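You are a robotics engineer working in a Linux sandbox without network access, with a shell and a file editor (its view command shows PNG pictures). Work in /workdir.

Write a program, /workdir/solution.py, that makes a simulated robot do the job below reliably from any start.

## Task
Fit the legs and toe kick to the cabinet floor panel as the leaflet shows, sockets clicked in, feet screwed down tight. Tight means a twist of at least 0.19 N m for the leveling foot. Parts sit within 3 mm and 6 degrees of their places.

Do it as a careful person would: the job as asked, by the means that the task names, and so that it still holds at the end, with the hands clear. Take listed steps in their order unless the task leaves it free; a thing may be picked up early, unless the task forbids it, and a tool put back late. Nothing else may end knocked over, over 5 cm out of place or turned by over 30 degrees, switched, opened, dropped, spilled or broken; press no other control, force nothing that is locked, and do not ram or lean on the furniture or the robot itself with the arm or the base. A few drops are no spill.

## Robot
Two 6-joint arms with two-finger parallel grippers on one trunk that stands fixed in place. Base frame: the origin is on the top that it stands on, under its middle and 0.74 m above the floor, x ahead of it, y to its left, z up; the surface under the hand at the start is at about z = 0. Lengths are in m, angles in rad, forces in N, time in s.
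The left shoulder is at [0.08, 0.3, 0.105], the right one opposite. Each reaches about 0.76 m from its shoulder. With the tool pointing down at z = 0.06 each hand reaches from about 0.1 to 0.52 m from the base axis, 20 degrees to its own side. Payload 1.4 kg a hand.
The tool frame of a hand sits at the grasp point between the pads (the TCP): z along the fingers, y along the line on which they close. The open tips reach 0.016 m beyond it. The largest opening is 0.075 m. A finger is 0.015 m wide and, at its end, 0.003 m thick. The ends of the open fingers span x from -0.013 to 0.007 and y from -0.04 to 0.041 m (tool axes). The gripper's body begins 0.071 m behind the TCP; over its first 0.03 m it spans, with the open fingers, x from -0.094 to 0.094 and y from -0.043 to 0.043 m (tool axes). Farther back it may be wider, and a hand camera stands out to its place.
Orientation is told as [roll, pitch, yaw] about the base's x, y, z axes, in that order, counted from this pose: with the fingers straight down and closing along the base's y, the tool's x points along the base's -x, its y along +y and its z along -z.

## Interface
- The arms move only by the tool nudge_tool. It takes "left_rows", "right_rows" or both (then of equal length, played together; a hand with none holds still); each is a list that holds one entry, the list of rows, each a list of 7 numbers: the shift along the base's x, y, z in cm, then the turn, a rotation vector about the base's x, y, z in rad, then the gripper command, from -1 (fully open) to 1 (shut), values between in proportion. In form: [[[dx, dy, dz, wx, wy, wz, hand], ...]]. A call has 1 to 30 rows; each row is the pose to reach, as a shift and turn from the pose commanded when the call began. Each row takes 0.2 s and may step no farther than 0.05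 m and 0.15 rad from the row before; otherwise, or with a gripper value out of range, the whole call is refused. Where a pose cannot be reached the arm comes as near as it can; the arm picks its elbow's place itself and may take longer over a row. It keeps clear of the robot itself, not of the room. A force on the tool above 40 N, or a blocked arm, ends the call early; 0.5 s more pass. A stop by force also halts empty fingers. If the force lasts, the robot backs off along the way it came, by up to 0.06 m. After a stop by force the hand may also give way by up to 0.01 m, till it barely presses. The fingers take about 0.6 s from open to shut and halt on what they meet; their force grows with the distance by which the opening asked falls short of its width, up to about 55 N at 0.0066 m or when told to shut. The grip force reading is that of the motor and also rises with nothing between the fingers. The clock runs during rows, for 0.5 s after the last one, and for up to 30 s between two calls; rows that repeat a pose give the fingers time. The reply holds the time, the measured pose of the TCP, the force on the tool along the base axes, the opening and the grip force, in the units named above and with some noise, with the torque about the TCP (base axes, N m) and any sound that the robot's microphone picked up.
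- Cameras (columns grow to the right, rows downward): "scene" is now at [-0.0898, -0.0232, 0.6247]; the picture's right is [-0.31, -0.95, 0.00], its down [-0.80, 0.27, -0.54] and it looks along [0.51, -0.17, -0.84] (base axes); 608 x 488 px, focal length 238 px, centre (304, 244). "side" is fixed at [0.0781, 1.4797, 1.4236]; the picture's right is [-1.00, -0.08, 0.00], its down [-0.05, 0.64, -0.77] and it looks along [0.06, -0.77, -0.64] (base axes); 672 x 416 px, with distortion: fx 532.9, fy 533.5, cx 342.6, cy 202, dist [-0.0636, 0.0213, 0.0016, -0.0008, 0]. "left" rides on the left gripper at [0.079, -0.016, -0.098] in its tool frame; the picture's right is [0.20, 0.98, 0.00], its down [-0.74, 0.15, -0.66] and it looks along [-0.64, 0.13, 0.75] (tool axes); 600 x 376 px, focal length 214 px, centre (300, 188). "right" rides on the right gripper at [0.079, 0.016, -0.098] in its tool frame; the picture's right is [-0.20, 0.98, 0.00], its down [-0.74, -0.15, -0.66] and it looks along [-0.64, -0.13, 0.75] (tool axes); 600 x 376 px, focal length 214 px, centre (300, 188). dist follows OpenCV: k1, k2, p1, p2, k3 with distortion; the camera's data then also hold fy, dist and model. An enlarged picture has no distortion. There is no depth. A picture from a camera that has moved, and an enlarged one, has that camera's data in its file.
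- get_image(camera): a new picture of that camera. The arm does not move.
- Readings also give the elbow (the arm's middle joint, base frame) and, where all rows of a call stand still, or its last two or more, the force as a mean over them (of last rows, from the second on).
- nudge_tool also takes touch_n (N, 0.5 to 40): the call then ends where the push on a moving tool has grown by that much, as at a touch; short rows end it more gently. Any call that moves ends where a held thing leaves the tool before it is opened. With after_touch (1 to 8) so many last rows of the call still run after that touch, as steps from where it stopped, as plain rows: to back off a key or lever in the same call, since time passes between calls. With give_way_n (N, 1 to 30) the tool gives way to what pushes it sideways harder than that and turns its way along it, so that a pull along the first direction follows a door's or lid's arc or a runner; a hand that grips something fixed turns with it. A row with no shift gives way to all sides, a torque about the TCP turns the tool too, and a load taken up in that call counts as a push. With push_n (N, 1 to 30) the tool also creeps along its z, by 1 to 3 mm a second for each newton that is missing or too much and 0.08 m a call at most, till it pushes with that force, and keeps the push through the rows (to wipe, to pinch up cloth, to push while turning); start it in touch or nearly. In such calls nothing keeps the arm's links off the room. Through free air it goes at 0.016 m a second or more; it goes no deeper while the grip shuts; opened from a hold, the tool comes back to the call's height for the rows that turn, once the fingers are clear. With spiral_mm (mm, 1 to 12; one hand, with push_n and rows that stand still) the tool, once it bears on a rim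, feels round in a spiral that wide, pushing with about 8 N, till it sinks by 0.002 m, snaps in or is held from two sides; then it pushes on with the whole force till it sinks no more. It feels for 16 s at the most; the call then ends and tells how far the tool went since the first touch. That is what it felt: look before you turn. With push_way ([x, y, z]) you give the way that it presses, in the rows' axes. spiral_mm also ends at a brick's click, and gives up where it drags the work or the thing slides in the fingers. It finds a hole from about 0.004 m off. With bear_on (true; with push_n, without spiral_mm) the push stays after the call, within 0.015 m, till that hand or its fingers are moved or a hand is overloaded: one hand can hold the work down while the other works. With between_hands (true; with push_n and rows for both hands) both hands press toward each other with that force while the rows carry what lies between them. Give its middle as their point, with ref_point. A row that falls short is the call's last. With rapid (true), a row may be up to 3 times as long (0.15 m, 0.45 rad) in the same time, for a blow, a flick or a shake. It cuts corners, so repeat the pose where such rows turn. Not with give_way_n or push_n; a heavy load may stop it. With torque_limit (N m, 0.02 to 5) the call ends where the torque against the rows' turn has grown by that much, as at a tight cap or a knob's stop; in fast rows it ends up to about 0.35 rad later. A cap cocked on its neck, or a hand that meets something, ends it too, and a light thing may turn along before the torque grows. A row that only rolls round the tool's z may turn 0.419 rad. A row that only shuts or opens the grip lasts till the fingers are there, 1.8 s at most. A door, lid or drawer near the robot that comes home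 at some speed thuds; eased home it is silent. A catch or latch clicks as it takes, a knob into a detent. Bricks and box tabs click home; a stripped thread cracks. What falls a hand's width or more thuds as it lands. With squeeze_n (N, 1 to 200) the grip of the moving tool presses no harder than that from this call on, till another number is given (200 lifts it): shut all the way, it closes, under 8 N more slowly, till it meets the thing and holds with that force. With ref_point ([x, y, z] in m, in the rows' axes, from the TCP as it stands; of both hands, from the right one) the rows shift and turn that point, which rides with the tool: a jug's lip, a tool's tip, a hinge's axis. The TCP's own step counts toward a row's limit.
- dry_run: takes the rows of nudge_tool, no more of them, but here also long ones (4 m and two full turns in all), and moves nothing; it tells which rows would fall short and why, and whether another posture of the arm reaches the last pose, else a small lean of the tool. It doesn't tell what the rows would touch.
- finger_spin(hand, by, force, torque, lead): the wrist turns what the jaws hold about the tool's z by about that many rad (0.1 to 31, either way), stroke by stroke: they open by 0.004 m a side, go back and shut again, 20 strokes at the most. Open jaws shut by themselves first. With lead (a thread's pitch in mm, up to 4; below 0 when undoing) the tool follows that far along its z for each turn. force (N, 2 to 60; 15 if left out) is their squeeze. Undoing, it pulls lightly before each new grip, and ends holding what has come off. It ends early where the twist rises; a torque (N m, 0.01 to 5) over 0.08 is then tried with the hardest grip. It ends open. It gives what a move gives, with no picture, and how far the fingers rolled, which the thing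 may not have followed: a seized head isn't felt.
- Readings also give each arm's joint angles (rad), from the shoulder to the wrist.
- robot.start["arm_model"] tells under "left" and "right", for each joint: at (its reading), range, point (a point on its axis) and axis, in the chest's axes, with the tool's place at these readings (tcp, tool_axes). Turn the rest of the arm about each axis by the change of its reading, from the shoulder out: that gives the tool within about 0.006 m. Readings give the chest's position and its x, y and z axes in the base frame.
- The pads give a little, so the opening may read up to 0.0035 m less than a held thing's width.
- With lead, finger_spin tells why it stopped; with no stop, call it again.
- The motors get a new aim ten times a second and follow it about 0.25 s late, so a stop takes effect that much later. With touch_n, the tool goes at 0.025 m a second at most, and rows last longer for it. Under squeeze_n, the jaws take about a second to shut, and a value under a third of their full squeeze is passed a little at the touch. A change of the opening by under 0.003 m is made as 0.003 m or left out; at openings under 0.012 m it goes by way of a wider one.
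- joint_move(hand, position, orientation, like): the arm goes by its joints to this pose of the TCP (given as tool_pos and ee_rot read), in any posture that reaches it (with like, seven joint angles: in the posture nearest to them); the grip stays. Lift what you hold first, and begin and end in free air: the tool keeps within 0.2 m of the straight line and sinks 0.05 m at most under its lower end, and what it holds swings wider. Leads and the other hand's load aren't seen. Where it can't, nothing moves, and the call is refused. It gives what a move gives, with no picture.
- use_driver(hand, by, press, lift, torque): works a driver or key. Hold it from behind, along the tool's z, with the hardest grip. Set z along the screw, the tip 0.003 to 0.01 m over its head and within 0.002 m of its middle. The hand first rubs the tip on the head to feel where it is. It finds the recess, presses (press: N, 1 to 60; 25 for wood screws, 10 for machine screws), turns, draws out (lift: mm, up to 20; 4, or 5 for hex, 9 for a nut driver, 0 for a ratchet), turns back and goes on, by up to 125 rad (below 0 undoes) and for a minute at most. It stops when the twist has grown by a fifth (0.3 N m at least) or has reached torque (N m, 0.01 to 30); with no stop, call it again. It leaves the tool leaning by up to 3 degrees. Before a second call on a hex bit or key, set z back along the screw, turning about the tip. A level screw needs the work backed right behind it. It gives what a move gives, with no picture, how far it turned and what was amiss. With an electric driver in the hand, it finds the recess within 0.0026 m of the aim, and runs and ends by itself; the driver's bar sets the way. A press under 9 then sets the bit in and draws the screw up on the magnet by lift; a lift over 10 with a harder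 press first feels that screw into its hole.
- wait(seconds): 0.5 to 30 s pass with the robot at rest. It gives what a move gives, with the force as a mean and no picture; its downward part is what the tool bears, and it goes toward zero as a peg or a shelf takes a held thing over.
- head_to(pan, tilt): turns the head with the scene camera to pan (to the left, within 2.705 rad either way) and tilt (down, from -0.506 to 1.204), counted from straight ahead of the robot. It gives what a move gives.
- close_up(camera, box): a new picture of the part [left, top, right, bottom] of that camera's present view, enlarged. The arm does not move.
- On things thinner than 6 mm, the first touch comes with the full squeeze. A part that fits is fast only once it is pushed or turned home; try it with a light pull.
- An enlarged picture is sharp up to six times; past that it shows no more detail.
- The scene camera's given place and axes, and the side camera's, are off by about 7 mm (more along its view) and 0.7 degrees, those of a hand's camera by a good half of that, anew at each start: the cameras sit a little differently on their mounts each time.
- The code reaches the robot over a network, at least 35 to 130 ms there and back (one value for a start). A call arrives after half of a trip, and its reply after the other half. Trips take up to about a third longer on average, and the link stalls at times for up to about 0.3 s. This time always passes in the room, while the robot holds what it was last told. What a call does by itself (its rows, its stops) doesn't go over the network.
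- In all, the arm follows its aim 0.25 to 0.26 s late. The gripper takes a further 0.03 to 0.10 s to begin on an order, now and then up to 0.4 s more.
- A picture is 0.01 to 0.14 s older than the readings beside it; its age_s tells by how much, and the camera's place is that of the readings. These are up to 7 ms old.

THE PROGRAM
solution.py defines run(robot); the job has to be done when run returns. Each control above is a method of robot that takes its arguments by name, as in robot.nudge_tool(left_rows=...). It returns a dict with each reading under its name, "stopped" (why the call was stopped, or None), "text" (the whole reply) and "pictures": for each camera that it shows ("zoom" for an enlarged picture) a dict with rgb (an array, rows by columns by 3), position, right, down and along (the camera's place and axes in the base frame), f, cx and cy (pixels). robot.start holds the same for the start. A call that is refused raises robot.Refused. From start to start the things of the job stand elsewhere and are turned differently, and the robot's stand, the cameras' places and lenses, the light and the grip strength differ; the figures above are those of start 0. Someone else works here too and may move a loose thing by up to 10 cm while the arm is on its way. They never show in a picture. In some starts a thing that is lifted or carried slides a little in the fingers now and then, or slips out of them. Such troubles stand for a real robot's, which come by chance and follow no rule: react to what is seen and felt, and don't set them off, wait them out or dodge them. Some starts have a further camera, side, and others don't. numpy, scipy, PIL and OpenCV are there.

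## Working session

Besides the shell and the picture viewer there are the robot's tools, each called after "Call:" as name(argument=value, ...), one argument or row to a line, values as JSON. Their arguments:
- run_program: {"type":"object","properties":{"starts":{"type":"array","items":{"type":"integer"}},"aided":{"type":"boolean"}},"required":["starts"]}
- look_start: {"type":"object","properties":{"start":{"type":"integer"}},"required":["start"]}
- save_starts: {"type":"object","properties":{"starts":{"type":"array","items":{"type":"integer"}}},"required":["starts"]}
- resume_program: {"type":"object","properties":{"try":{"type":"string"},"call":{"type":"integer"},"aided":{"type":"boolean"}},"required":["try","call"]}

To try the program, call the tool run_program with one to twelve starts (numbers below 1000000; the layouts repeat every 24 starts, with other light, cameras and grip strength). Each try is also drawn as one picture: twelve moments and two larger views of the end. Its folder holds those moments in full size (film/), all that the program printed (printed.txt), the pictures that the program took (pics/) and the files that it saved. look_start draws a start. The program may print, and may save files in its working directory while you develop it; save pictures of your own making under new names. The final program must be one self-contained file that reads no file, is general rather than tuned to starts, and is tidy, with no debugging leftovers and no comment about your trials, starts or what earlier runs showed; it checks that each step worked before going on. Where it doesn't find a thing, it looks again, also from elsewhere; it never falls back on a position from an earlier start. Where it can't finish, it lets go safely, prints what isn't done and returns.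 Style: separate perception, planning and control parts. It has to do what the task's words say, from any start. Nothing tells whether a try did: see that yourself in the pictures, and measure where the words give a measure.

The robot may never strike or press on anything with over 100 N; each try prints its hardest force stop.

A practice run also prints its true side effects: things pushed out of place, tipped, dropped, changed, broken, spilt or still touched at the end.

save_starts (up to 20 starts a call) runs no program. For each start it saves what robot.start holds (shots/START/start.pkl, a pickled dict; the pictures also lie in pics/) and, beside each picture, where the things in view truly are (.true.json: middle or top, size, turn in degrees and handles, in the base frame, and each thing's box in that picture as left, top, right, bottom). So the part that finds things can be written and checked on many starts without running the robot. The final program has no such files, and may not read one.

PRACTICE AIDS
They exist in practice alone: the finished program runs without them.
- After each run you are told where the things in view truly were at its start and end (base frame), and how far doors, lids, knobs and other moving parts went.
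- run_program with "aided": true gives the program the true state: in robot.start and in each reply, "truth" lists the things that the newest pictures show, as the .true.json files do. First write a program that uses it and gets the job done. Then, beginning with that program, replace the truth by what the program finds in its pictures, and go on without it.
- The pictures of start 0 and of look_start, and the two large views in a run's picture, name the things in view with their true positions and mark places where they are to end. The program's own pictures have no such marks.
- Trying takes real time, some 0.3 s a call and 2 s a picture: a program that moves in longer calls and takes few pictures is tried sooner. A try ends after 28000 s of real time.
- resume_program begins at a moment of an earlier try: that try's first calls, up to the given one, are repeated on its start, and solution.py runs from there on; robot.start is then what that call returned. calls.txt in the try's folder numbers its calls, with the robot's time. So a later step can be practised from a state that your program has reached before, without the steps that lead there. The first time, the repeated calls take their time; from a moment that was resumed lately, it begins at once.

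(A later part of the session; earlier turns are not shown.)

Call:
run_program(
  starts=[169,170,171,172,173,174,175,176,177,178,179,180],
)

```text
start 169: the program ran to its end; ended at 1493 s after 903 calls; force stops 0; side effects: none; picture: runs/060_start169/film.png
truly, at the start (base frame, m): leg post middle [0.21, -0.425, 0.057], turned -90.0 degrees; leg post middle [0.28, -0.425, 0.057], turned -90.0 degrees; leg post middle [0.35, -0.425, 0.057], turned -90.0 degrees; leg post middle [0.42, -0.425, 0.057], turned -90.0 degrees; kick board clip middle [0.399, 0.171, 0.015], turned -74.0 degrees; kick board clip middle [0.392, 0.279, 0.015], turned -89.0 degrees; toe kick board middle [0.365, 0.08, 0.042], turned 0.0 degrees; leg socket middle [0.149, 0.159, 0.019], turned -90.0 degrees; leveling foot middle [0.113, -0.508, 0.02], turned -76.0 degrees; leg socket middle [0.195, 0.249, 0.019], turned -96.0 degrees; leveling foot middle [0.109, -0.594, 0.02], turned -56.0 degrees; leg socket middle [0.285, 0.158, 0.019], turned -79.0 degrees; leveling foot middle [0.378, -0.549, 0.02], turned -77.0 degrees; leg socket middle [0.289, 0.273, 0.019], turned -31.0 degrees; leveling foot middle [0.264, -0.51, 0.02], turned -72.0 degrees; screw box middle [0.358, -0.891, 0.238], turned -86.0 degrees
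truly, at the end (base frame, m): leg post middle [0.226, -0.305, 0.075], turned -32.0 degrees; leg post middle [0.225, -0.035, 0.075], turned -32.0 degrees; leg post middle [0.355, -0.035, 0.075], turned -27.0 degrees; leg post middle [0.356, -0.305, 0.075], turned -86.0 degrees; kick board clip middle [0.37, -0.304, 0.038], turned -90.0 degrees; kick board clip middle [0.37, -0.035, 0.038], turned -90.0 degrees; toe kick board middle [0.401, -0.171, 0.062], turned 90.0 degrees; leg socket middle [0.225, -0.305, 0.027], turned -33.0 degrees; leveling foot middle [0.226, -0.306, 0.124], turned 54.0 degrees; leg socket middle [0.225, -0.035, 0.027], turned 149.0 degrees; leveling foot middle [0.225, -0.035, 0.124], turned 45.0 degrees; leg socket middle [0.355, -0.305, 0.027], turned -150.0 degrees; leveling foot middle [0.356, -0.035, 0.124], turned 15.0 degrees; leg socket middle [0.355, -0.035, 0.027], turned -91.0 degrees; leveling foot middle [0.356, -0.305, 0.124], turned 34.0 degrees; cabinet floor panel middle [0.3, -0.17, 0.009], turned -90.0 degrees
Setback: the leg socket is not where it was
Setback: the toe kick board doesn't sit in its place
All parts are fitted and the feet are tight.

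start 170: the program ran to its end; ended at 1463 s after 922 calls; force stops 0; side effects: none; picture: runs/060_start170/film.png
truly, at the start (base frame, m): leg post middle [0.16, -0.475, 0.057], turned -90.0 degrees; leg post middle [0.23, -0.475, 0.057], turned -90.0 degrees; leg post middle [0.3, -0.475, 0.057], turned -90.0 degrees; leg post middle [0.37, -0.475, 0.057], turned -90.0 degrees; kick board clip middle [0.434, 0.118, 0.015], turned -74.0 degrees; kick board clip middle [0.231, 0.242, 0.015], turned -77.0 degrees; toe kick board middle [0.315, 0.03, 0.042], turned 0.0 degrees; leg socket middle [0.113, 0.096, 0.019], turned -97.0 degrees; leveling foot middle [0.045, -0.485, 0.02], turned -121.0 degrees; leg socket middle [0.022, 0.151, 0.019], turned -116.0 degrees; leveling foot middle [0.152, -0.672, 0.02], turned -84.0 degrees; leg socket middle [0.225, 0.104, 0.019], turned -74.0 degrees; leveling foot middle [0.363, -0.554, 0.02], turned -78.0 degrees; leg socket middle [0.134, 0.194, 0.019], turned -41.0 degrees; leveling foot middle [0.195, -0.59, 0.02], turned -73.0 degrees; cabinet base leaflet middle [0.557, -0.327, 0.133], turned -92.0 degrees
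truly, at the end (base frame, m): leg post middle [0.175, -0.354, 0.075], turned -93.0 degrees; leg post middle [0.175, -0.084, 0.075], turned 28.0 degrees; leg post middle [0.305, -0.354, 0.075], turned -87.0 degrees; leg post middle [0.306, -0.084, 0.075], turned -27.0 degrees; kick board clip middle [0.32, -0.084, 0.038], turned -90.0 degrees; kick board clip middle [0.32, -0.354, 0.038], turned -90.0 degrees; toe kick board middle [0.35, -0.218, 0.062], turned 90.0 degrees; leg socket middle [0.305, -0.354, 0.027], turned 89.0 degrees; leveling foot middle [0.175, -0.084, 0.124], turned -17.0 degrees; leg socket middle [0.175, -0.084, 0.027], turned -30.0 degrees; leveling foot middle [0.175, -0.354, 0.124], turned 15.0 degrees; leg socket middle [0.305, -0.084, 0.027], turned -90.0 degrees; leveling foot middle [0.306, -0.084, 0.124], turned 76.0 degrees; leg socket middle [0.175, -0.354, 0.027], turned 30.0 degrees; leveling foot middle [0.305, -0.354, 0.124], turned -90.0 degrees; cabinet floor panel middle [0.25, -0.219, 0.009], turned -90.0 degrees
Setback: the leg socket is not where it was
All parts are fitted and the feet are tight.

start 171: the program ran to its end; ended at 891 s after 462 calls; force stops 0; side effects: none; picture: runs/060_start171/film.png
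truly, at the start (base frame, m): leg post middle [0.21, -0.425, 0.057], turned -90.0 degrees; leg post middle [0.28, -0.425, 0.057], turned -90.0 degrees; leg post middle [0.35, -0.425, 0.057], turned -90.0 degrees; leg post middle [0.42, -0.425, 0.057], turned -90.0 degrees; kick board clip middle [0.383, 0.155, 0.015], turned -98.0 degrees; kick board clip middle [0.486, 0.231, 0.015], turned -94.0 degrees; toe kick board middle [0.365, 0.08, 0.042], turned 0.0 degrees; leg socket middle [0.122, 0.125, 0.019], turned -91.0 degrees; leveling foot middle [0.106, -0.465, 0.02], turned -71.0 degrees; leg socket middle [0.135, 0.214, 0.019], turned -70.0 degrees; leveling foot middle [0.192, -0.537, 0.02], turned -100.0 degrees; leg socket middle [0.263, 0.159, 0.019], turned -62.0 degrees; leveling foot middle [0.298, -0.516, 0.02], turned -79.0 degrees; leg socket middle [0.291, 0.249, 0.019], turned -32.0 degrees; leveling foot middle [0.29, -0.605, 0.02], turned -83.0 degrees; screw box middle [0.358, -0.891, 0.238], turned -86.0 degrees
truly, at the end (base frame, m): leg post middle [0.21, -0.425, 0.057], turned -90.0 degrees; leg post middle [0.28, -0.425, 0.057], turned -90.0 degrees; leg post middle [0.35, -0.425, 0.057], turned -90.0 degrees; leg post middle [0.42, -0.425, 0.057], turned -90.0 degrees; kick board clip middle [0.158, -0.145, 0.027], turned -107.0 degrees; kick board clip middle [0.369, -0.035, 0.037], turned -92.0 degrees; toe kick board middle [0.365, 0.08, 0.042], turned 0.0 degrees; leg socket middle [0.355, -0.305, 0.027], turned -148.0 degrees; leveling foot middle [0.106, -0.465, 0.02], turned -71.0 degrees; leg socket middle [0.225, -0.305, 0.027], turned -90.0 degrees; leveling foot middle [0.192, -0.537, 0.02], turned -100.0 degrees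; leg socket middle [0.224, -0.035, 0.027], turned -151.0 degrees; leveling foot middle [0.298, -0.516, 0.02], turned -79.0 degrees; leg socket middle [0.354, -0.035, 0.027], turned -29.0 degrees; leveling foot middle [0.29, -0.605, 0.02], turned -83.0 degrees; cabinet floor panel middle [0.3, -0.17, 0.009], turned -90.0 degrees
Setback: stopped in row 1 (right hand): the held thing left the tool; the commanded pose is now the
Setback: the kick board clip is not where it was
Setback: the kick board clip is not where it was
Setback: the kick board clip is not where it was
Setback: the kick board clip is not where it was
Setback: the kick board clip can't be found
Setback: the kick board clip is not where it was
Setback: the kick board clip is not where it was
Setback: the kick board clip is not where it was
Setback: the kick board clip is not where it was
Not fitted: kick board clip, leg post, leg post, leg post, leg post, toe kick board, leveling foot, leveling foot, leveling foot, leveling foot

start 172: the program ran to its end; ended at 1521 s after 889 calls; force stops 0; side effects: none; picture: runs/060_start172/film.png
truly, at the start (base frame, m): leg post middle [0.21, -0.425, 0.057], turned -90.0 degrees; leg post middle [0.28, -0.425, 0.057], turned -90.0 degrees; leg post middle [0.35, -0.425, 0.057], turned -90.0 degrees; leg post middle [0.42, -0.425, 0.057], turned -90.0 degrees; kick board clip middle [0.416, 0.161, 0.015], turned -111.0 degrees; kick board clip middle [0.358, 0.249, 0.015], turned -103.0 degrees; toe kick board middle [0.365, 0.08, 0.042], turned 0.0 degrees; leg socket middle [0.102, 0.151, 0.019], turned -109.0 degrees; leveling foot middle [0.104, -0.498, 0.02], turned -105.0 degrees; leg socket middle [0.196, 0.205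, 0.019], turned -66.0 degrees; leveling foot middle [0.182, -0.575, 0.02], turned -96.0 degrees; leg socket middle [0.292, 0.165, 0.019], turned -68.0 degrees; leveling foot middle [0.379, -0.508, 0.02], turned -69.0 degrees; leg socket middle [0.264, 0.291, 0.019], turned -72.0 degrees; leveling foot middle [0.294, -0.634, 0.02], turned -103.0 degrees; screw box middle [0.359, -0.89, 0.298], turned -88.0 degrees
truly, at the end (base frame, m): leg post middle [0.225, -0.304, 0.075], turned -33.0 degrees; leg post middle [0.224, -0.034, 0.075], turned 32.0 degrees; leg post middle [0.355, -0.304, 0.075], turned -35.0 degrees; leg post middle [0.355, -0.034, 0.075], turned -27.0 degrees; kick board clip middle [0.369, -0.304, 0.038], turned -90.0 degrees; kick board clip middle [0.369, -0.034, 0.038], turned -90.0 degrees; toe kick board middle [0.4, -0.17, 0.062], turned 90.0 degrees; leg socket middle [0.224, -0.034, 0.027], turned -150.0 degrees; leveling foot middle [0.225, -0.304, 0.124], turned 41.0 degrees; leg socket middle [0.224, -0.304, 0.027], turned -90.0 degrees; leveling foot middle [0.224, -0.034, 0.124], turned -37.0 degrees; leg socket middle [0.355, -0.304, 0.027], turned -153.0 degrees; leveling foot middle [0.355, -0.034, 0.124], turned 48.0 degrees; leg socket middle [0.354, -0.034, 0.027], turned -89.0 degrees; leveling foot middle [0.355, -0.304, 0.124], turned -97.0 degrees; cabinet floor panel middle [0.299, -0.169, 0.009], turned -90.0 degrees
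Setback: the leg socket is not where it was
Setback: no hand can do this with the leg socket
All parts are fitted and the feet are tight.

start 173: the program ran to its end; ended at 1675 s after 1044 calls; force stops 0; side effects: none; picture: runs/060_start173/film.png
truly, at the start (base frame, m): leg post middle [0.21, -0.425, 0.057], turned -90.0 degrees; leg post middle [0.28, -0.425, 0.057], turned -90.0 degrees; leg post middle [0.35, -0.425, 0.057], turned -90.0 degrees; leg post middle [0.42, -0.425, 0.057], turned -90.0 degrees; kick board clip middle [0.478, 0.166, 0.015], turned -56.0 degrees; kick board clip middle [0.413, 0.293, 0.015], turned -86.0 degrees; toe kick board middle [0.365, 0.08, 0.042], turned 0.0 degrees; leg socket middle [0.101, 0.083, 0.019], turned -59.0 degrees; leveling foot middle [0.103, -0.48, 0.02], turned -83.0 degrees; leg socket middle [0.192, 0.189, 0.019], turned -78.0 degrees; leveling foot middle [0.152, -0.577, 0.02], turned -52.0 degrees; leg socket middle [0.293, 0.154, 0.019], turned -87.0 degrees; leveling foot middle [0.31, -0.519, 0.02], turned -88.0 degrees; leg socket middle [0.29, 0.234, 0.019], turned -75.0 degrees; leveling foot middle [0.36, -0.615, 0.02], turned -52.0 degrees; screw box middle [0.358, -0.891, 0.238], turned -86.0 degrees
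truly, at the end (base frame, m): leg post middle [0.224, -0.304, 0.075], turned -35.0 degrees; leg post middle [0.224, -0.034, 0.075], turned 26.0 degrees; leg post middle [0.354, -0.304, 0.075], turned -88.0 degrees; leg post middle [0.354, -0.034, 0.075], turned -26.0 degrees; kick board clip middle [0.369, -0.305, 0.038], turned -92.0 degrees; kick board clip middle [0.369, -0.034, 0.038], turned -90.0 degrees; toe kick board middle [0.399, -0.169, 0.062], turned 90.0 degrees; leg socket middle [0.354, -0.034, 0.027], turned -90.0 degrees; leveling foot middle [0.224, -0.303, 0.124], turned 52.0 degrees; leg socket middle [0.354, -0.304, 0.027], turned 148.0 degrees; leveling foot middle [0.224, -0.034, 0.124], turned 5.0 degrees; leg socket middle [0.224, -0.304, 0.027], turned 85.0 degrees; leveling foot middle [0.355, -0.034, 0.124], turned 37.0 degrees; leg socket middle [0.224, -0.034, 0.027], turned -91.0 degrees; leveling foot middle [0.355, -0.304, 0.124], turned -51.0 degrees; cabinet floor panel middle [0.299, -0.169, 0.009], turned -90.0 degrees
Setback: the leaflet can't be found
Setback: the toe kick board doesn't sit in its place
Setback: the toe kick board doesn't sit in its place
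Setback: the toe kick board doesn't sit in its place
All parts are fitted and the feet are tight.

start 174: the program ran to its end; ended at 1626 s after 985 calls; force stops 0; side effects: none; picture: runs/060_start174/film.png
truly, at the start (base frame, m): leg post middle [0.21, -0.425, 0.057], turned -90.0 degrees; leg post middle [0.28, -0.425, 0.057], turned -90.0 degrees; leg post middle [0.35, -0.425, 0.057], turned -90.0 degrees; leg post middle [0.42, -0.425, 0.057], turned -90.0 degrees; kick board clip middle [0.402, 0.17, 0.015], turned -79.0 degrees; kick board clip middle [0.522, 0.169, 0.015], turned -97.0 degrees; toe kick board middle [0.365, 0.08, 0.042], turned 0.0 degrees; leg socket middle [0.119, 0.058, 0.019], turned -67.0 degrees; leveling foot middle [0.131, -0.515, 0.02], turned -74.0 degrees; leg socket middle [0.208, 0.187, 0.019], turned -92.0 degrees; leveling foot middle [0.21, -0.545, 0.02], turned -84.0 degrees; leg socket middle [0.292, 0.165, 0.019], turned -68.0 degrees; leveling foot middle [0.382, -0.514, 0.02], turned -79.0 degrees; leg socket middle [0.206, 0.288, 0.019], turned -91.0 degrees; leveling foot middle [0.392, -0.628, 0.02], turned -45.0 degrees; screw box middle [0.358, -0.891, 0.238], turned -86.0 degrees
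truly, at the end (base frame, m): leg post middle [0.225, -0.305, 0.075], turned 27.0 degrees; leg post middle [0.225, -0.035, 0.075], turned -33.0 degrees; leg post middle [0.355, -0.035, 0.075], turned -28.0 degrees; leg post middle [0.355, -0.305, 0.075], turned -87.0 degrees; kick board clip middle [0.37, -0.035, 0.038], turned -90.0 degrees; kick board clip middle [0.369, -0.305, 0.038], turned -90.0 degrees; toe kick board middle [0.4, -0.169, 0.062], turned 90.0 degrees; leg socket middle [0.355, -0.305, 0.027], turned 149.0 degrees; leveling foot middle [0.225, -0.305, 0.124], turned 49.0 degrees; leg socket middle [0.225, -0.305, 0.027], turned -90.0 degrees; leveling foot middle [0.225, -0.035, 0.124], turned -22.0 degrees; leg socket middle [0.225, -0.035, 0.027], turned -150.0 degrees; leveling foot middle [0.355, -0.035, 0.124], turned 24.0 degrees; leg socket middle [0.355, -0.035, 0.027], turned -91.0 degrees; leveling foot middle [0.355, -0.305, 0.124], turned 0.0 degrees; cabinet floor panel middle [0.3, -0.17, 0.009], turned -90.0 degrees
Setback: the toe kick board doesn't sit in its place
Setback: the toe kick board doesn't sit in its place
All parts are fitted and the feet are tight.

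start 175: the program ran to its end; ended at 1565 s after 945 calls; force stops 0; side effects: none; picture: runs/060_start175/film.png
truly, at the start (base frame, m): leg post middle [0.21, -0.425, 0.057], turned -90.0 degrees; leg post middle [0.28, -0.425, 0.057], turned -90.0 degrees; leg post middle [0.35, -0.425, 0.057], turned -90.0 degrees; leg post middle [0.42, -0.425, 0.057], turned -90.0 degrees; kick board clip middle [0.417, 0.158, 0.015], turned -105.0 degrees; kick board clip middle [0.392, 0.277, 0.015], turned -66.0 degrees; toe kick board middle [0.365, 0.08, 0.042], turned 0.0 degrees; leg socket middle [0.142, 0.145, 0.019], turned -81.0 degrees; leveling foot middle [0.084, -0.439, 0.02], turned -98.0 degrees; leg socket middle [0.146, 0.232, 0.019], turned -89.0 degrees; leveling foot middle [0.158, -0.538, 0.02], turned -62.0 degrees; leg socket middle [0.271, 0.161, 0.019], turned -96.0 degrees; leveling foot middle [0.334, -0.511, 0.02], turned -86.0 degrees; leg socket middle [0.24, 0.274, 0.019], turned -34.0 degrees; leveling foot middle [0.254, -0.642, 0.02], turned -35.0 degrees; screw box middle [0.358, -0.891, 0.238], turned -86.0 degrees
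truly, at the end (base frame, m): leg post middle [0.225, -0.305, 0.075], turned -34.0 degrees; leg post middle [0.225, -0.035, 0.075], turned -34.0 degrees; leg post middle [0.355, -0.305, 0.075], turned -86.0 degrees; leg post middle [0.355, -0.035, 0.075], turned -26.0 degrees; kick board clip middle [0.37, -0.305, 0.038], turned -90.0 degrees; kick board clip middle [0.37, -0.034, 0.038], turned -90.0 degrees; toe kick board middle [0.4, -0.17, 0.062], turned 90.0 degrees; leg socket middle [0.355, -0.305, 0.027], turned 150.0 degrees; leveling foot middle [0.225, -0.304, 0.124], turned -130.0 degrees; leg socket middle [0.225, -0.305, 0.027], turned -91.0 degrees; leveling foot middle [0.355, -0.035, 0.124], turned 108.0 degrees; leg socket middle [0.225, -0.035, 0.027], turned -91.0 degrees; leveling foot middle [0.355, -0.305, 0.124], turned -16.0 degrees; leg socket middle [0.355, -0.035, 0.027], turned -150.0 degrees; leveling foot middle [0.225, -0.035, 0.124], turned 35.0 degrees; cabinet floor panel middle [0.3, -0.17, 0.009], turned -90.0 degrees
Setback: the arm would meet the robot's body
All parts are fitted and the feet are tight.

start 176: the program ran to its end; ended at 1445 s after 876 calls; force stops 0; side effects: none; picture: runs/060_start176/film.png
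truly, at the start (base frame, m): leg post middle [0.21, -0.425, 0.057], turned -90.0 degrees; leg post middle [0.28, -0.425, 0.057], turned -90.0 degrees; leg post middle [0.35, -0.425, 0.057], turned -90.0 degrees; leg post middle [0.42, -0.425, 0.057], turned -90.0 degrees; kick board clip middle [0.477, 0.172, 0.015], turned -71.0 degrees; kick board clip middle [0.414, 0.269, 0.015], turned -85.0 degrees; toe kick board middle [0.365, 0.08, 0.042], turned 0.0 degrees; leg socket middle [0.096, 0.077, 0.019], turned -124.0 degrees; leveling foot middle [0.098, -0.506, 0.02], turned -97.0 degrees; leg socket middle [0.177, 0.17, 0.019], turned -74.0 degrees; leveling foot middle [0.125, -0.611, 0.02], turned -70.0 degrees; leg socket middle [0.292, 0.165, 0.019], turned -68.0 degrees; leveling foot middle [0.335, -0.507, 0.02], turned -70.0 degrees; leg socket middle [0.191, 0.287, 0.019], turned -68.0 degrees; leveling foot middle [0.392, -0.634, 0.02], turned -50.0 degrees
truly, at the end (base frame, m): leg post middle [0.226, -0.305, 0.075], turned -34.0 degrees; leg post middle [0.226, -0.035, 0.075], turned 28.0 degrees; leg post middle [0.356, -0.305, 0.075], turned -86.0 degrees; leg post middle [0.356, -0.035, 0.075], turned -27.0 degrees; kick board clip middle [0.371, -0.305, 0.038], turned -90.0 degrees; kick board clip middle [0.371, -0.035, 0.038], turned -90.0 degrees; toe kick board middle [0.401, -0.17, 0.062], turned 90.0 degrees; leg socket middle [0.356, -0.305, 0.027], turned -30.0 degrees; leveling foot middle [0.226, -0.035, 0.124], turned -5.0 degrees; leg socket middle [0.226, -0.035, 0.027], turned -30.0 degrees; leveling foot middle [0.226, -0.305, 0.124], turned -59.0 degrees; leg socket middle [0.356, -0.035, 0.027], turned 90.0 degrees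; leveling foot middle [0.356, -0.035, 0.124], turned 46.0 degrees; leg socket middle [0.226, -0.305, 0.027], turned 29.0 degrees; leveling foot middle [0.356, -0.305, 0.124], turned -32.0 degrees; cabinet floor panel middle [0.301, -0.17, 0.009], turned -90.0 degrees
Setback: the leveling foot is not where it was
All parts are fitted and the feet are tight.

start 177: the program ran to its end; ended at 1440 s after 907 calls; force stops 0; side effects: none; picture: runs/060_start177/film.png
truly, at the start (base frame, m): leg post middle [0.16, -0.475, 0.057], turned -90.0 degrees; leg post middle [0.23, -0.475, 0.057], turned -90.0 degrees; leg post middle [0.3, -0.475, 0.057], turned -90.0 degrees; leg post middle [0.37, -0.475, 0.057], turned -90.0 degrees; kick board clip middle [0.473, 0.103, 0.015], turned -97.0 degrees; kick board clip middle [0.371, 0.113, 0.015], turned -117.0 degrees; toe kick board middle [0.315, 0.03, 0.042], turned 0.0 degrees; leg socket middle [0.149, 0.117, 0.019], turned -98.0 degrees; leveling foot middle [0.093, -0.539, 0.02], turned -75.0 degrees; leg socket middle [0.157, 0.215, 0.019], turned -96.0 degrees; leveling foot middle [0.076, -0.668, 0.02], turned -103.0 degrees; leg socket middle [0.237, 0.104, 0.019], turned -71.0 degrees; leveling foot middle [0.266, -0.563, 0.02], turned -69.0 degrees; leg socket middle [0.242, 0.202, 0.019], turned -57.0 degrees; leveling foot middle [0.177, -0.64, 0.02], turned -53.0 degrees; cabinet base leaflet middle [0.537, -0.306, 0.133], turned -84.0 degrees
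truly, at the end (base frame, m): leg post middle [0.174, -0.354, 0.075], turned -153.0 degrees; leg post middle [0.175, -0.084, 0.075], turned 28.0 degrees; leg post middle [0.304, -0.355, 0.075], turned -87.0 degrees; leg post middle [0.305, -0.085, 0.075], turned -26.0 degrees; kick board clip middle [0.319, -0.355, 0.038], turned -90.0 degrees; kick board clip middle [0.32, -0.085, 0.038], turned -90.0 degrees; toe kick board middle [0.35, -0.219, 0.062], turned 90.0 degrees; leg socket middle [0.304, -0.355, 0.027], turned -151.0 degrees; leveling foot middle [0.175, -0.084, 0.124], turned -6.0 degrees; leg socket middle [0.174, -0.354, 0.027], turned -30.0 degrees; leveling foot middle [0.174, -0.354, 0.124], turned -54.0 degrees; leg socket middle [0.175, -0.084, 0.027], turned -92.0 degrees; leveling foot middle [0.305, -0.085, 0.124], turned 85.0 degrees; leg socket middle [0.305, -0.085, 0.027], turned -30.0 degrees; leveling foot middle [0.304, -0.355, 0.124], turned -58.0 degrees; cabinet floor panel middle [0.25, -0.22, 0.009], turned -90.0 degrees
All parts are fitted and the feet are tight.

start 178: the program ran to its end; ended at 1445 s after 854 calls; force stops 0; side effects: none; picture: runs/060_start178/film.png
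truly, at the start (base frame, m): leg post middle [0.21, -0.425, 0.057], turned -90.0 degrees; leg post middle [0.28, -0.425, 0.057], turned -90.0 degrees; leg post middle [0.35, -0.425, 0.057], turned -90.0 degrees; leg post middle [0.42, -0.425, 0.057], turned -90.0 degrees; kick board clip middle [0.376, 0.167, 0.015], turned -72.0 degrees; kick board clip middle [0.431, 0.29, 0.015], turned -126.0 degrees; toe kick board middle [0.352, 0.081, 0.042], turned 0.0 degrees; leg socket middle [0.099, 0.122, 0.019], turned -60.0 degrees; leveling foot middle [0.132, -0.45, 0.02], turned -68.0 degrees; leg socket middle [0.183, 0.211, 0.019], turned -87.0 degrees; leveling foot middle [0.169, -0.639, 0.02], turned -65.0 degrees; leg socket middle [0.276, 0.161, 0.019], turned -78.0 degrees; leveling foot middle [0.339, -0.512, 0.02], turned -87.0 degrees; leg socket middle [0.292, 0.255, 0.019], turned -39.0 degrees; leveling foot middle [0.367, -0.596, 0.02], turned -44.0 degrees; screw box middle [0.358, -0.891, 0.238], turned -86.0 degrees
truly, at the end (base frame, m): leg post middle [0.226, -0.305, 0.075], turned -34.0 degrees; leg post middle [0.225, -0.035, 0.075], turned 27.0 degrees; leg post middle [0.355, -0.305, 0.075], turned -88.0 degrees; leg post middle [0.355, -0.035, 0.075], turned -28.0 degrees; kick board clip middle [0.37, -0.305, 0.038], turned -90.0 degrees; kick board clip middle [0.37, -0.035, 0.038], turned -90.0 degrees; toe kick board middle [0.4, -0.17, 0.062], turned 90.0 degrees; leg socket middle [0.355, -0.305, 0.027], turned -30.0 degrees; leveling foot middle [0.226, -0.306, 0.124], turned -53.0 degrees; leg socket middle [0.225, -0.305, 0.027], turned 25.0 degrees; leveling foot middle [0.225, -0.035, 0.124], turned 2.0 degrees; leg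 socket middle [0.225, -0.035, 0.027], turned -92.0 degrees; leveling foot middle [0.355, -0.035, 0.124], turned 20.0 degrees; leg socket middle [0.355, -0.035, 0.027], turned -90.0 degrees; leveling foot middle [0.356, -0.305, 0.124], turned -57.0 degrees; cabinet floor panel middle [0.3, -0.17, 0.009], turned -90.0 degrees
All parts are fitted and the feet are tight.

start 179: the program ran to its end; ended at 1416 s after 839 calls; force stops 0; side effects: none; picture: runs/060_start179/film.png
truly, at the start (base frame, m): leg post middle [0.21, -0.225, 0.057], turned -90.0 degrees; leg post middle [0.28, -0.225, 0.057], turned -90.0 degrees; leg post middle [0.35, -0.225, 0.057], turned -90.0 degrees; leg post middle [0.42, -0.225, 0.057], turned -90.0 degrees; kick board clip middle [0.356, 0.35, 0.015], turned -95.0 degrees; kick board clip middle [0.39, 0.475, 0.015], turned -87.0 degrees; toe kick board middle [0.365, 0.28, 0.042], turned 0.0 degrees; leg socket middle [0.183, 0.339, 0.019], turned -100.0 degrees; leveling foot middle [0.13, -0.222, 0.02], turned -91.0 degrees; leg socket middle [0.196, 0.488, 0.019], turned -44.0 degrees; leveling foot middle [0.206, -0.321, 0.02], turned -100.0 degrees; leg socket middle [0.27, 0.369, 0.019], turned -83.0 degrees; leveling foot middle [0.412, -0.33, 0.02], turned -113.0 degrees; leg socket middle [0.294, 0.469, 0.019], turned -59.0 degrees; cabinet floor panel middle [0.3, 0.03, 0.009], turned -90.0 degrees; cabinet base leaflet middle [0.595, -0.024, 0.133], turned -92.0 degrees
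truly, at the end (base frame, m): leg post middle [0.355, 0.164, 0.075], turned -31.0 degrees; leg post middle [0.224, -0.106, 0.075], turned -32.0 degrees; leg post middle [0.354, -0.106, 0.075], turned -93.0 degrees; leg post middle [0.224, 0.165, 0.075], turned 25.0 degrees; kick board clip middle [0.369, -0.106, 0.038], turned -92.0 degrees; kick board clip middle [0.369, 0.165, 0.038], turned -90.0 degrees; toe kick board middle [0.399, 0.031, 0.062], turned -90.0 degrees; leg socket middle [0.224, -0.105, 0.027], turned 89.0 degrees; leveling foot middle [0.224, -0.106, 0.124], turned -173.0 degrees; leg socket middle [0.354, 0.164, 0.027], turned -91.0 degrees; leveling foot middle [0.224, 0.165, 0.124], turned 28.0 degrees; leg socket middle [0.224, 0.165, 0.027], turned -91.0 degrees; leveling foot middle [0.355, -0.106, 0.124], turned -86.0 degrees; leg socket middle [0.354, -0.106, 0.027], turned 144.0 degrees; leveling foot middle [0.355, 0.164, 0.124], turned -57.0 degrees; screw box middle [0.358, -0.691, 0.238], turned -86.0 degrees
Setback: the kick board clip is not where it was
All parts are fitted and the feet are tight.

start 180: the program ran to its end; ended at 1567 s after 982 calls; force stops 0; side effects: none; picture: runs/060_start180/film.png
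truly, at the start (base frame, m): leg post middle [0.21, -0.425, 0.057], turned -90.0 degrees; leg post middle [0.28, -0.425, 0.057], turned -90.0 degrees; leg post middle [0.35, -0.425, 0.057], turned -90.0 degrees; leg post middle [0.42, -0.425, 0.057], turned -90.0 degrees; kick board clip middle [0.431, 0.172, 0.015], turned -79.0 degrees; kick board clip middle [0.443, 0.277, 0.015], turned -79.0 degrees; toe kick board middle [0.365, 0.08, 0.042], turned 0.0 degrees; leg socket middle [0.12, 0.057, 0.019], turned -62.0 degrees; leveling foot middle [0.113, -0.417, 0.02], turned -114.0 degrees; leg socket middle [0.137, 0.198, 0.019], turned -45.0 degrees; leveling foot middle [0.18, -0.631, 0.02], turned -122.0 degrees; leg socket middle [0.277, 0.166, 0.019], turned -79.0 degrees; leveling foot middle [0.342, -0.517, 0.02], turned -83.0 degrees; leg socket middle [0.298, 0.267, 0.019], turned -32.0 degrees; leveling foot middle [0.224, -0.508, 0.02], turned -76.0 degrees; screw box middle [0.358, -0.891, 0.238], turned -86.0 degrees
truly, at the end (base frame, m): leg post middle [0.224, -0.305, 0.075], turned 28.0 degrees; leg post middle [0.224, -0.035, 0.075], turned -31.0 degrees; leg post middle [0.355, -0.305, 0.075], turned -87.0 degrees; leg post middle [0.354, -0.035, 0.075], turned -28.0 degrees; kick board clip middle [0.369, -0.305, 0.038], turned -90.0 degrees; kick board clip middle [0.369, -0.035, 0.038], turned -90.0 degrees; toe kick board middle [0.399, -0.169, 0.062], turned 90.0 degrees; leg socket middle [0.354, -0.305, 0.027], turned -151.0 degrees; leveling foot middle [0.224, -0.305, 0.124], turned -65.0 degrees; leg socket middle [0.224, -0.035, 0.027], turned -90.0 degrees; leveling foot middle [0.224, -0.035, 0.124], turned -61.0 degrees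; leg socket middle [0.224, -0.305, 0.027], turned -149.0 degrees; leveling foot middle [0.355, -0.035, 0.124], turned 8.0 degrees; leg socket middle [0.354, -0.035, 0.027], turned -92.0 degrees; leveling foot middle [0.355, -0.305, 0.124], turned 37.0 degrees; cabinet floor panel middle [0.299, -0.17, 0.009], turned -90.0 degrees
Setback: the toe kick board doesn't sit in its place
All parts are fitted and the feet are tight.
```

```bash
cd /workdir; ls runs/060_start171/pics | wc -l; ls runs/060_start171/pics | tail -5; grep -n "" runs/060_start171/calls.txt | awk 'NR>200' | cut -c1-70 | sed 's/^[0-9]*://' | paste - - - - | cut -c1-200 | head -70; cat mont.py
```

```text
332
509_right.png
511_right.json
511_right.png
512_zoom.json
512_zoom.png
201 361.4 s nudge_tool	202 361.4 s get_image	203 361.9 s close_up	204 365.2 s nudge_tool
205 366.6 s nudge_tool	206 372.0 s nudge_tool	207 373.3 s nudge_tool	208 375.5 s nudge_tool
209 380.9 s nudge_tool	210 382.1 s nudge_tool	211 383.1 s nudge_tool	212 384.2 s nudge_tool
213 385.6 s nudge_tool	214 385.6 s get_image	215 388.1 s nudge_tool	216 389.8 s nudge_tool
217 392.8 s nudge_tool	218 392.9 s get_image	219 393.1 s close_up	220 396.6 s nudge_tool
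221 396.6 s get_image	222 399.8 s nudge_tool	223 401.0 s nudge_tool	224 402.4 s nudge_tool
225 404.4 s nudge_tool	226 406.1 s nudge_tool	227 407.0 s nudge_tool	228 407.1 s get_image
229 407.4 s close_up	230 410.6 s nudge_tool	231 413.8 s nudge_tool	232 417.0 s nudge_tool
233 417.1 s get_image	234 417.3 s close_up	235 420.7 s nudge_tool	236 422.1 s nudge_tool
237 427.4 s nudge_tool	238 428.8 s nudge_tool	239 431.0 s nudge_tool	240 432.1 s nudge_tool
241 433.1 s nudge_tool	242 434.3 s nudge_tool	243 435.7 s nudge_tool	244 435.7 s get_image
245 436.0 s close_up	246 439.6 s nudge_tool	247 441.0 s nudge_tool	248 442.0 s nudge_tool
249 442.0 s get_image	250 442.2 s close_up	251 445.6 s nudge_tool	252 445.6 s get_image
253 448.8 s nudge_tool	254 451.9 s nudge_tool	255 453.8 s nudge_tool	256 455.2 s nudge_tool
257 458.5 s nudge_tool	258 460.7 s nudge_tool	259 461.7 s nudge_tool	260 461.7 s get_image
261 462.1 s close_up	262 465.2 s nudge_tool	263 468.2 s nudge_tool	264 469.3 s nudge_tool
265 470.7 s nudge_tool	266 476.0 s nudge_tool	267 477.0 s nudge_tool	268 480.4 s nudge_tool
269 480.4 s get_image	270 480.8 s close_up	271 484.2 s nudge_tool	272 484.3 s get_image
273 487.6 s nudge_tool	274 488.8 s nudge_tool	275 490.2 s nudge_tool	276 492.2 s nudge_tool
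277 493.2 s nudge_tool	278 494.4 s nudge_tool	279 496.2 s nudge_tool	280 497.0 s joint_move
281 497.1 s get_image	282 501.5 s nudge_tool	283 501.5 s get_image	284 507.5 s nudge_tool
285 511.0 s nudge_tool	286 511.1 s get_image	287 514.0 s nudge_tool	288 514.1 s get_image
289 519.4 s nudge_tool	290 519.4 s get_image	291 523.1 s nudge_tool	292 523.2 s get_image
293 526.0 s nudge_tool	294 526.1 s get_image	295 532.2 s nudge_tool	296 532.2 s get_image
297 537.1 s nudge_tool	298 537.1 s get_image	299 540.5 s nudge_tool	300 543.5 s nudge_tool
301 543.5 s get_image	302 547.8 s nudge_tool	303 550.6 s nudge_tool	304 550.6 s get_image
305 556.5 s nudge_tool	306 556.6 s get_image	307 562.5 s nudge_tool	308 566.1 s nudge_tool
309 566.2 s get_image	310 570.3 s nudge_tool	311 570.4 s get_image	312 573.0 s nudge_tool
313 576.0 s nudge_tool	314 576.1 s get_image	315 580.1 s nudge_tool	316 580.1 s get_image
317 583.0 s nudge_tool	318 583.1 s get_image	319 586.2 s nudge_tool	320 586.2 s get_image
321 589.7 s nudge_tool	322 592.6 s nudge_tool	323 592.6 s get_image	324 596.0 s nudge_tool
325 596.1 s get_image	326 596.7 s close_up	327 600.1 s nudge_tool	328 603.7 s nudge_tool
329 603.8 s get_image	330 608.9 s nudge_tool	331 608.9 s get_image	332 613.7 s nudge_tool
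333 613.8 s get_image	334 617.5 s nudge_tool	335 617.5 s get_image	336 624.1 s nudge_tool
337 624.1 s get_image	338 628.0 s nudge_tool	339 628.1 s get_image	340 631.9 s nudge_tool
341 633.5 s nudge_tool	342 633.6 s get_image	343 637.3 s nudge_tool	344 637.4 s get_image
345 640.8 s nudge_tool	346 640.9 s get_image	347 645.8 s nudge_tool	348 645.8 s get_image
349 646.5 s close_up	350 650.5 s nudge_tool	351 650.5 s get_image	352 652.9 s nudge_tool
353 653.0 s get_image	354 656.1 s nudge_tool	355 656.1 s get_image	356 656.7 s close_up
357 658.3 s nudge_tool	358 661.3 s nudge_tool	359 661.3 s get_image	360 662.5 s close_up
361 666.0 s nudge_tool	362 669.8 s nudge_tool	363 669.9 s get_image	364 675.0 s nudge_tool
365 677.9 s nudge_tool	366 678.0 s get_image	367 678.5 s close_up	368 682.6 s nudge_tool
369 682.7 s get_image	370 688.8 s nudge_tool	371 692.4 s nudge_tool	372 692.4 s get_image
373 695.4 s nudge_tool	374 695.5 s get_image	375 700.9 s nudge_tool	376 703.3 s nudge_tool
377 703.4 s get_image	378 707.0 s nudge_tool	379 708.8 s nudge_tool	380 708.9 s get_image
381 716.4 s nudge_tool	382 716.5 s get_image	383 723.0 s nudge_tool	384 723.0 s get_image
385 727.2 s nudge_tool	386 730.1 s nudge_tool	387 730.2 s get_image	388 735.3 s nudge_tool
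389 735.4 s get_image	390 741.4 s nudge_tool	391 741.5 s get_image	392 747.1 s nudge_tool
393 749.9 s nudge_tool	394 749.9 s get_image	395 752.9 s nudge_tool	396 752.9 s get_image
397 756.0 s nudge_tool	398 756.1 s get_image	399 760.2 s nudge_tool	400 760.3 s get_image
401 764.9 s nudge_tool	402 765.0 s get_image	403 770.9 s nudge_tool	404 771.0 s get_image
405 776.5 s nudge_tool	406 776.5 s get_image	407 779.9 s nudge_tool	408 780.0 s get_image
409 784.2 s nudge_tool	410 787.0 s nudge_tool	411 787.0 s get_image	412 790.9 s nudge_tool
413 791.0 s get_image	414 796.9 s nudge_tool	415 799.7 s nudge_tool	416 799.7 s get_image
417 803.5 s nudge_tool	418 806.5 s nudge_tool	419 806.6 s get_image	420 809.8 s nudge_tool
421 809.8 s get_image	422 810.3 s close_up	423 812.1 s nudge_tool	424 815.0 s nudge_tool
425 815.1 s get_image	426 816.2 s close_up	427 818.6 s nudge_tool	428 818.6 s get_image
429 821.7 s nudge_tool	430 821.8 s get_image	431 822.4 s close_up	432 825.7 s nudge_tool
433 825.8 s get_image	434 831.1 s nudge_tool	435 834.9 s nudge_tool	436 835.0 s get_image
437 838.2 s nudge_tool	438 838.3 s get_image	439 844.7 s nudge_tool	440 847.5 s nudge_tool
441 847.5 s get_image	442 848.2 s close_up	443 851.6 s nudge_tool	444 855.2 s nudge_tool
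445 855.3 s get_image	446 857.3 s nudge_tool	447 857.4 s get_image	448 862.7 s nudge_tool
449 862.8 s get_image	450 868.6 s nudge_tool	451 868.7 s get_image	452 871.6 s nudge_tool
453 871.6 s get_image	454 875.9 s nudge_tool	455 877.1 s nudge_tool	456 877.1 s get_image
457 882.7 s nudge_tool	458 882.7 s get_image	459 887.5 s nudge_tool	460 887.6 s get_image
461 888.2 s close_up	462 891.4 s nudge_tool		
import sys
from PIL import Image
out=sys.argv[1]; cols=int(sys.argv[2]); fs=sys.argv[3:]
ims=[Image.open(f).convert('RGB') for f in fs]
w=max(i.size[0] for i in ims); h=max(i.size[1] for i in ims)
rows=(len(ims)+cols-1)//cols
W=Image.new('RGB',(w*cols,h*rows))
for j,i in enumerate(ims): W.paste(i,((j%cols)*w,(j//cols)*h))
W.save(out)
```

View /workdir/runs/060_start171/film.png

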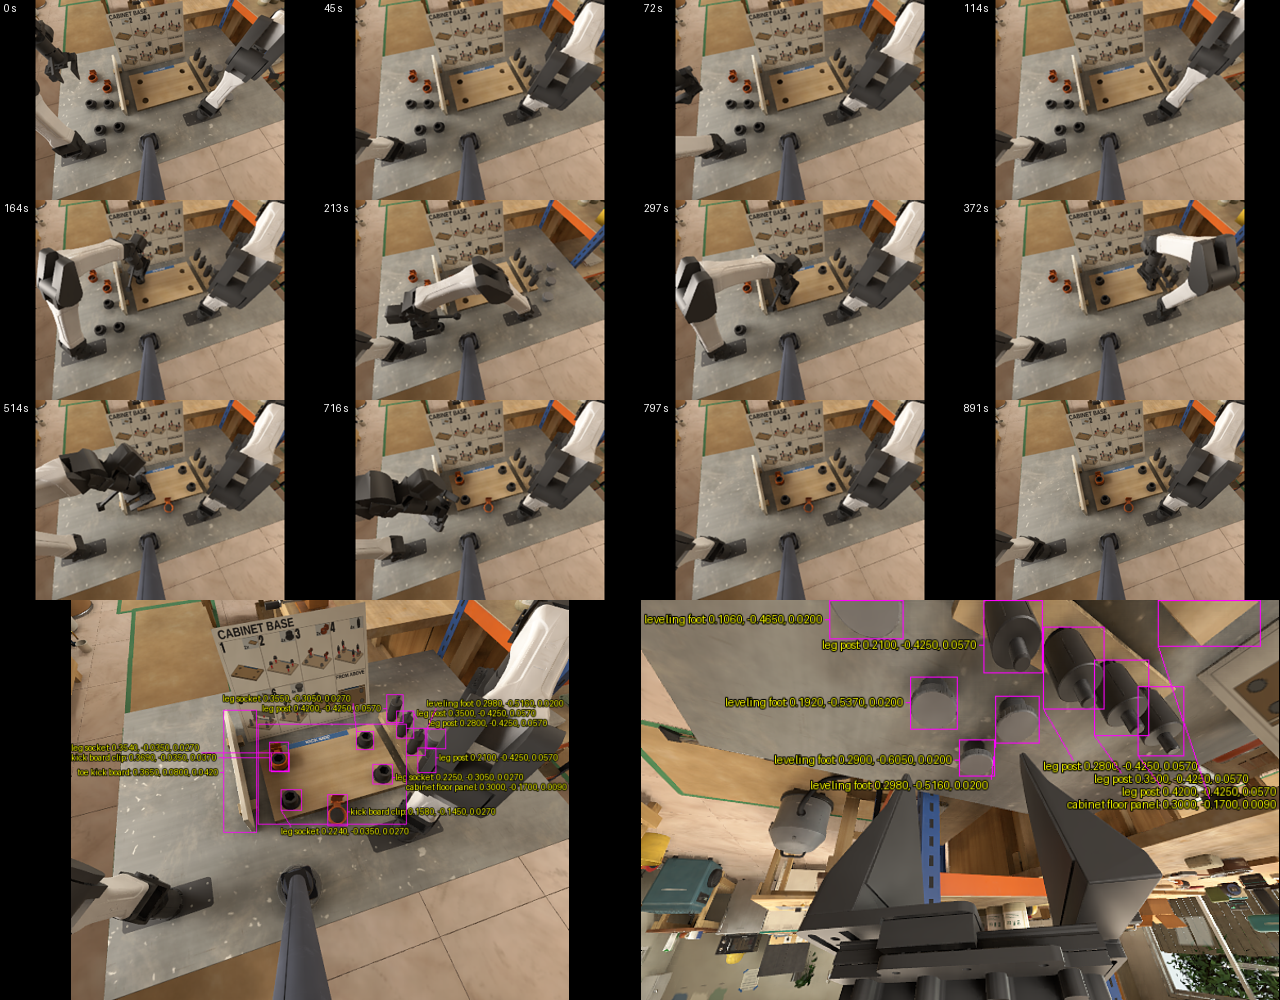

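```bash
cd /workdir && for d in runs/04[4-9]_* runs/05[0-9]_* runs/06*; do if grep -qs "left the tool" $d/printed.txt || grep -qs "LOST" $d/out.txt; then echo "$d: $(grep -hs LOST $d/out.txt | cut -c1-60 | tr '\n' ';') $(grep -c 'left the tool' $d/printed.txt) | $(tail -1 $d/printed.txt | cut -c1-50)"; fi; done; ls -d runs/04[4-9]_* runs/05[0-9]_* runs/06* | wc -l
```

```text
runs/046_start1081: [268 668s] LOST kick board clip 0.0; 1 | All parts are fitted and the feet are tight.
runs/049_start110: [226 577s] LOST kick board clip 0.0; 1 | All parts are fitted and the feet are tight.
runs/050_start122: [492 966s] LOST toe kick board 0.0; 1 | Not fitted: toe kick board, leveling foot, levelin
runs/052_start122: [491 891s] LOST toe kick board 0.0; 1 | Not fitted: toe kick board, leveling foot, levelin
runs/053_start139: [261 592s] LOST kick board clip 0.0;[294 648s] LOST kick board clip 0.0;[468 990s] LOST toe kick board 0.0; 3 | All parts are fitted and the feet are tight.
runs/058_start148: [395 858s] LOST toe kick board 0.0; 1 | All parts are fitted and the feet are tight.
runs/059_start159:  1 | All parts are fitted and the feet are tight.
runs/060_start171:  1 | Not fitted: kick board clip, leg post, leg post, l
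100
```

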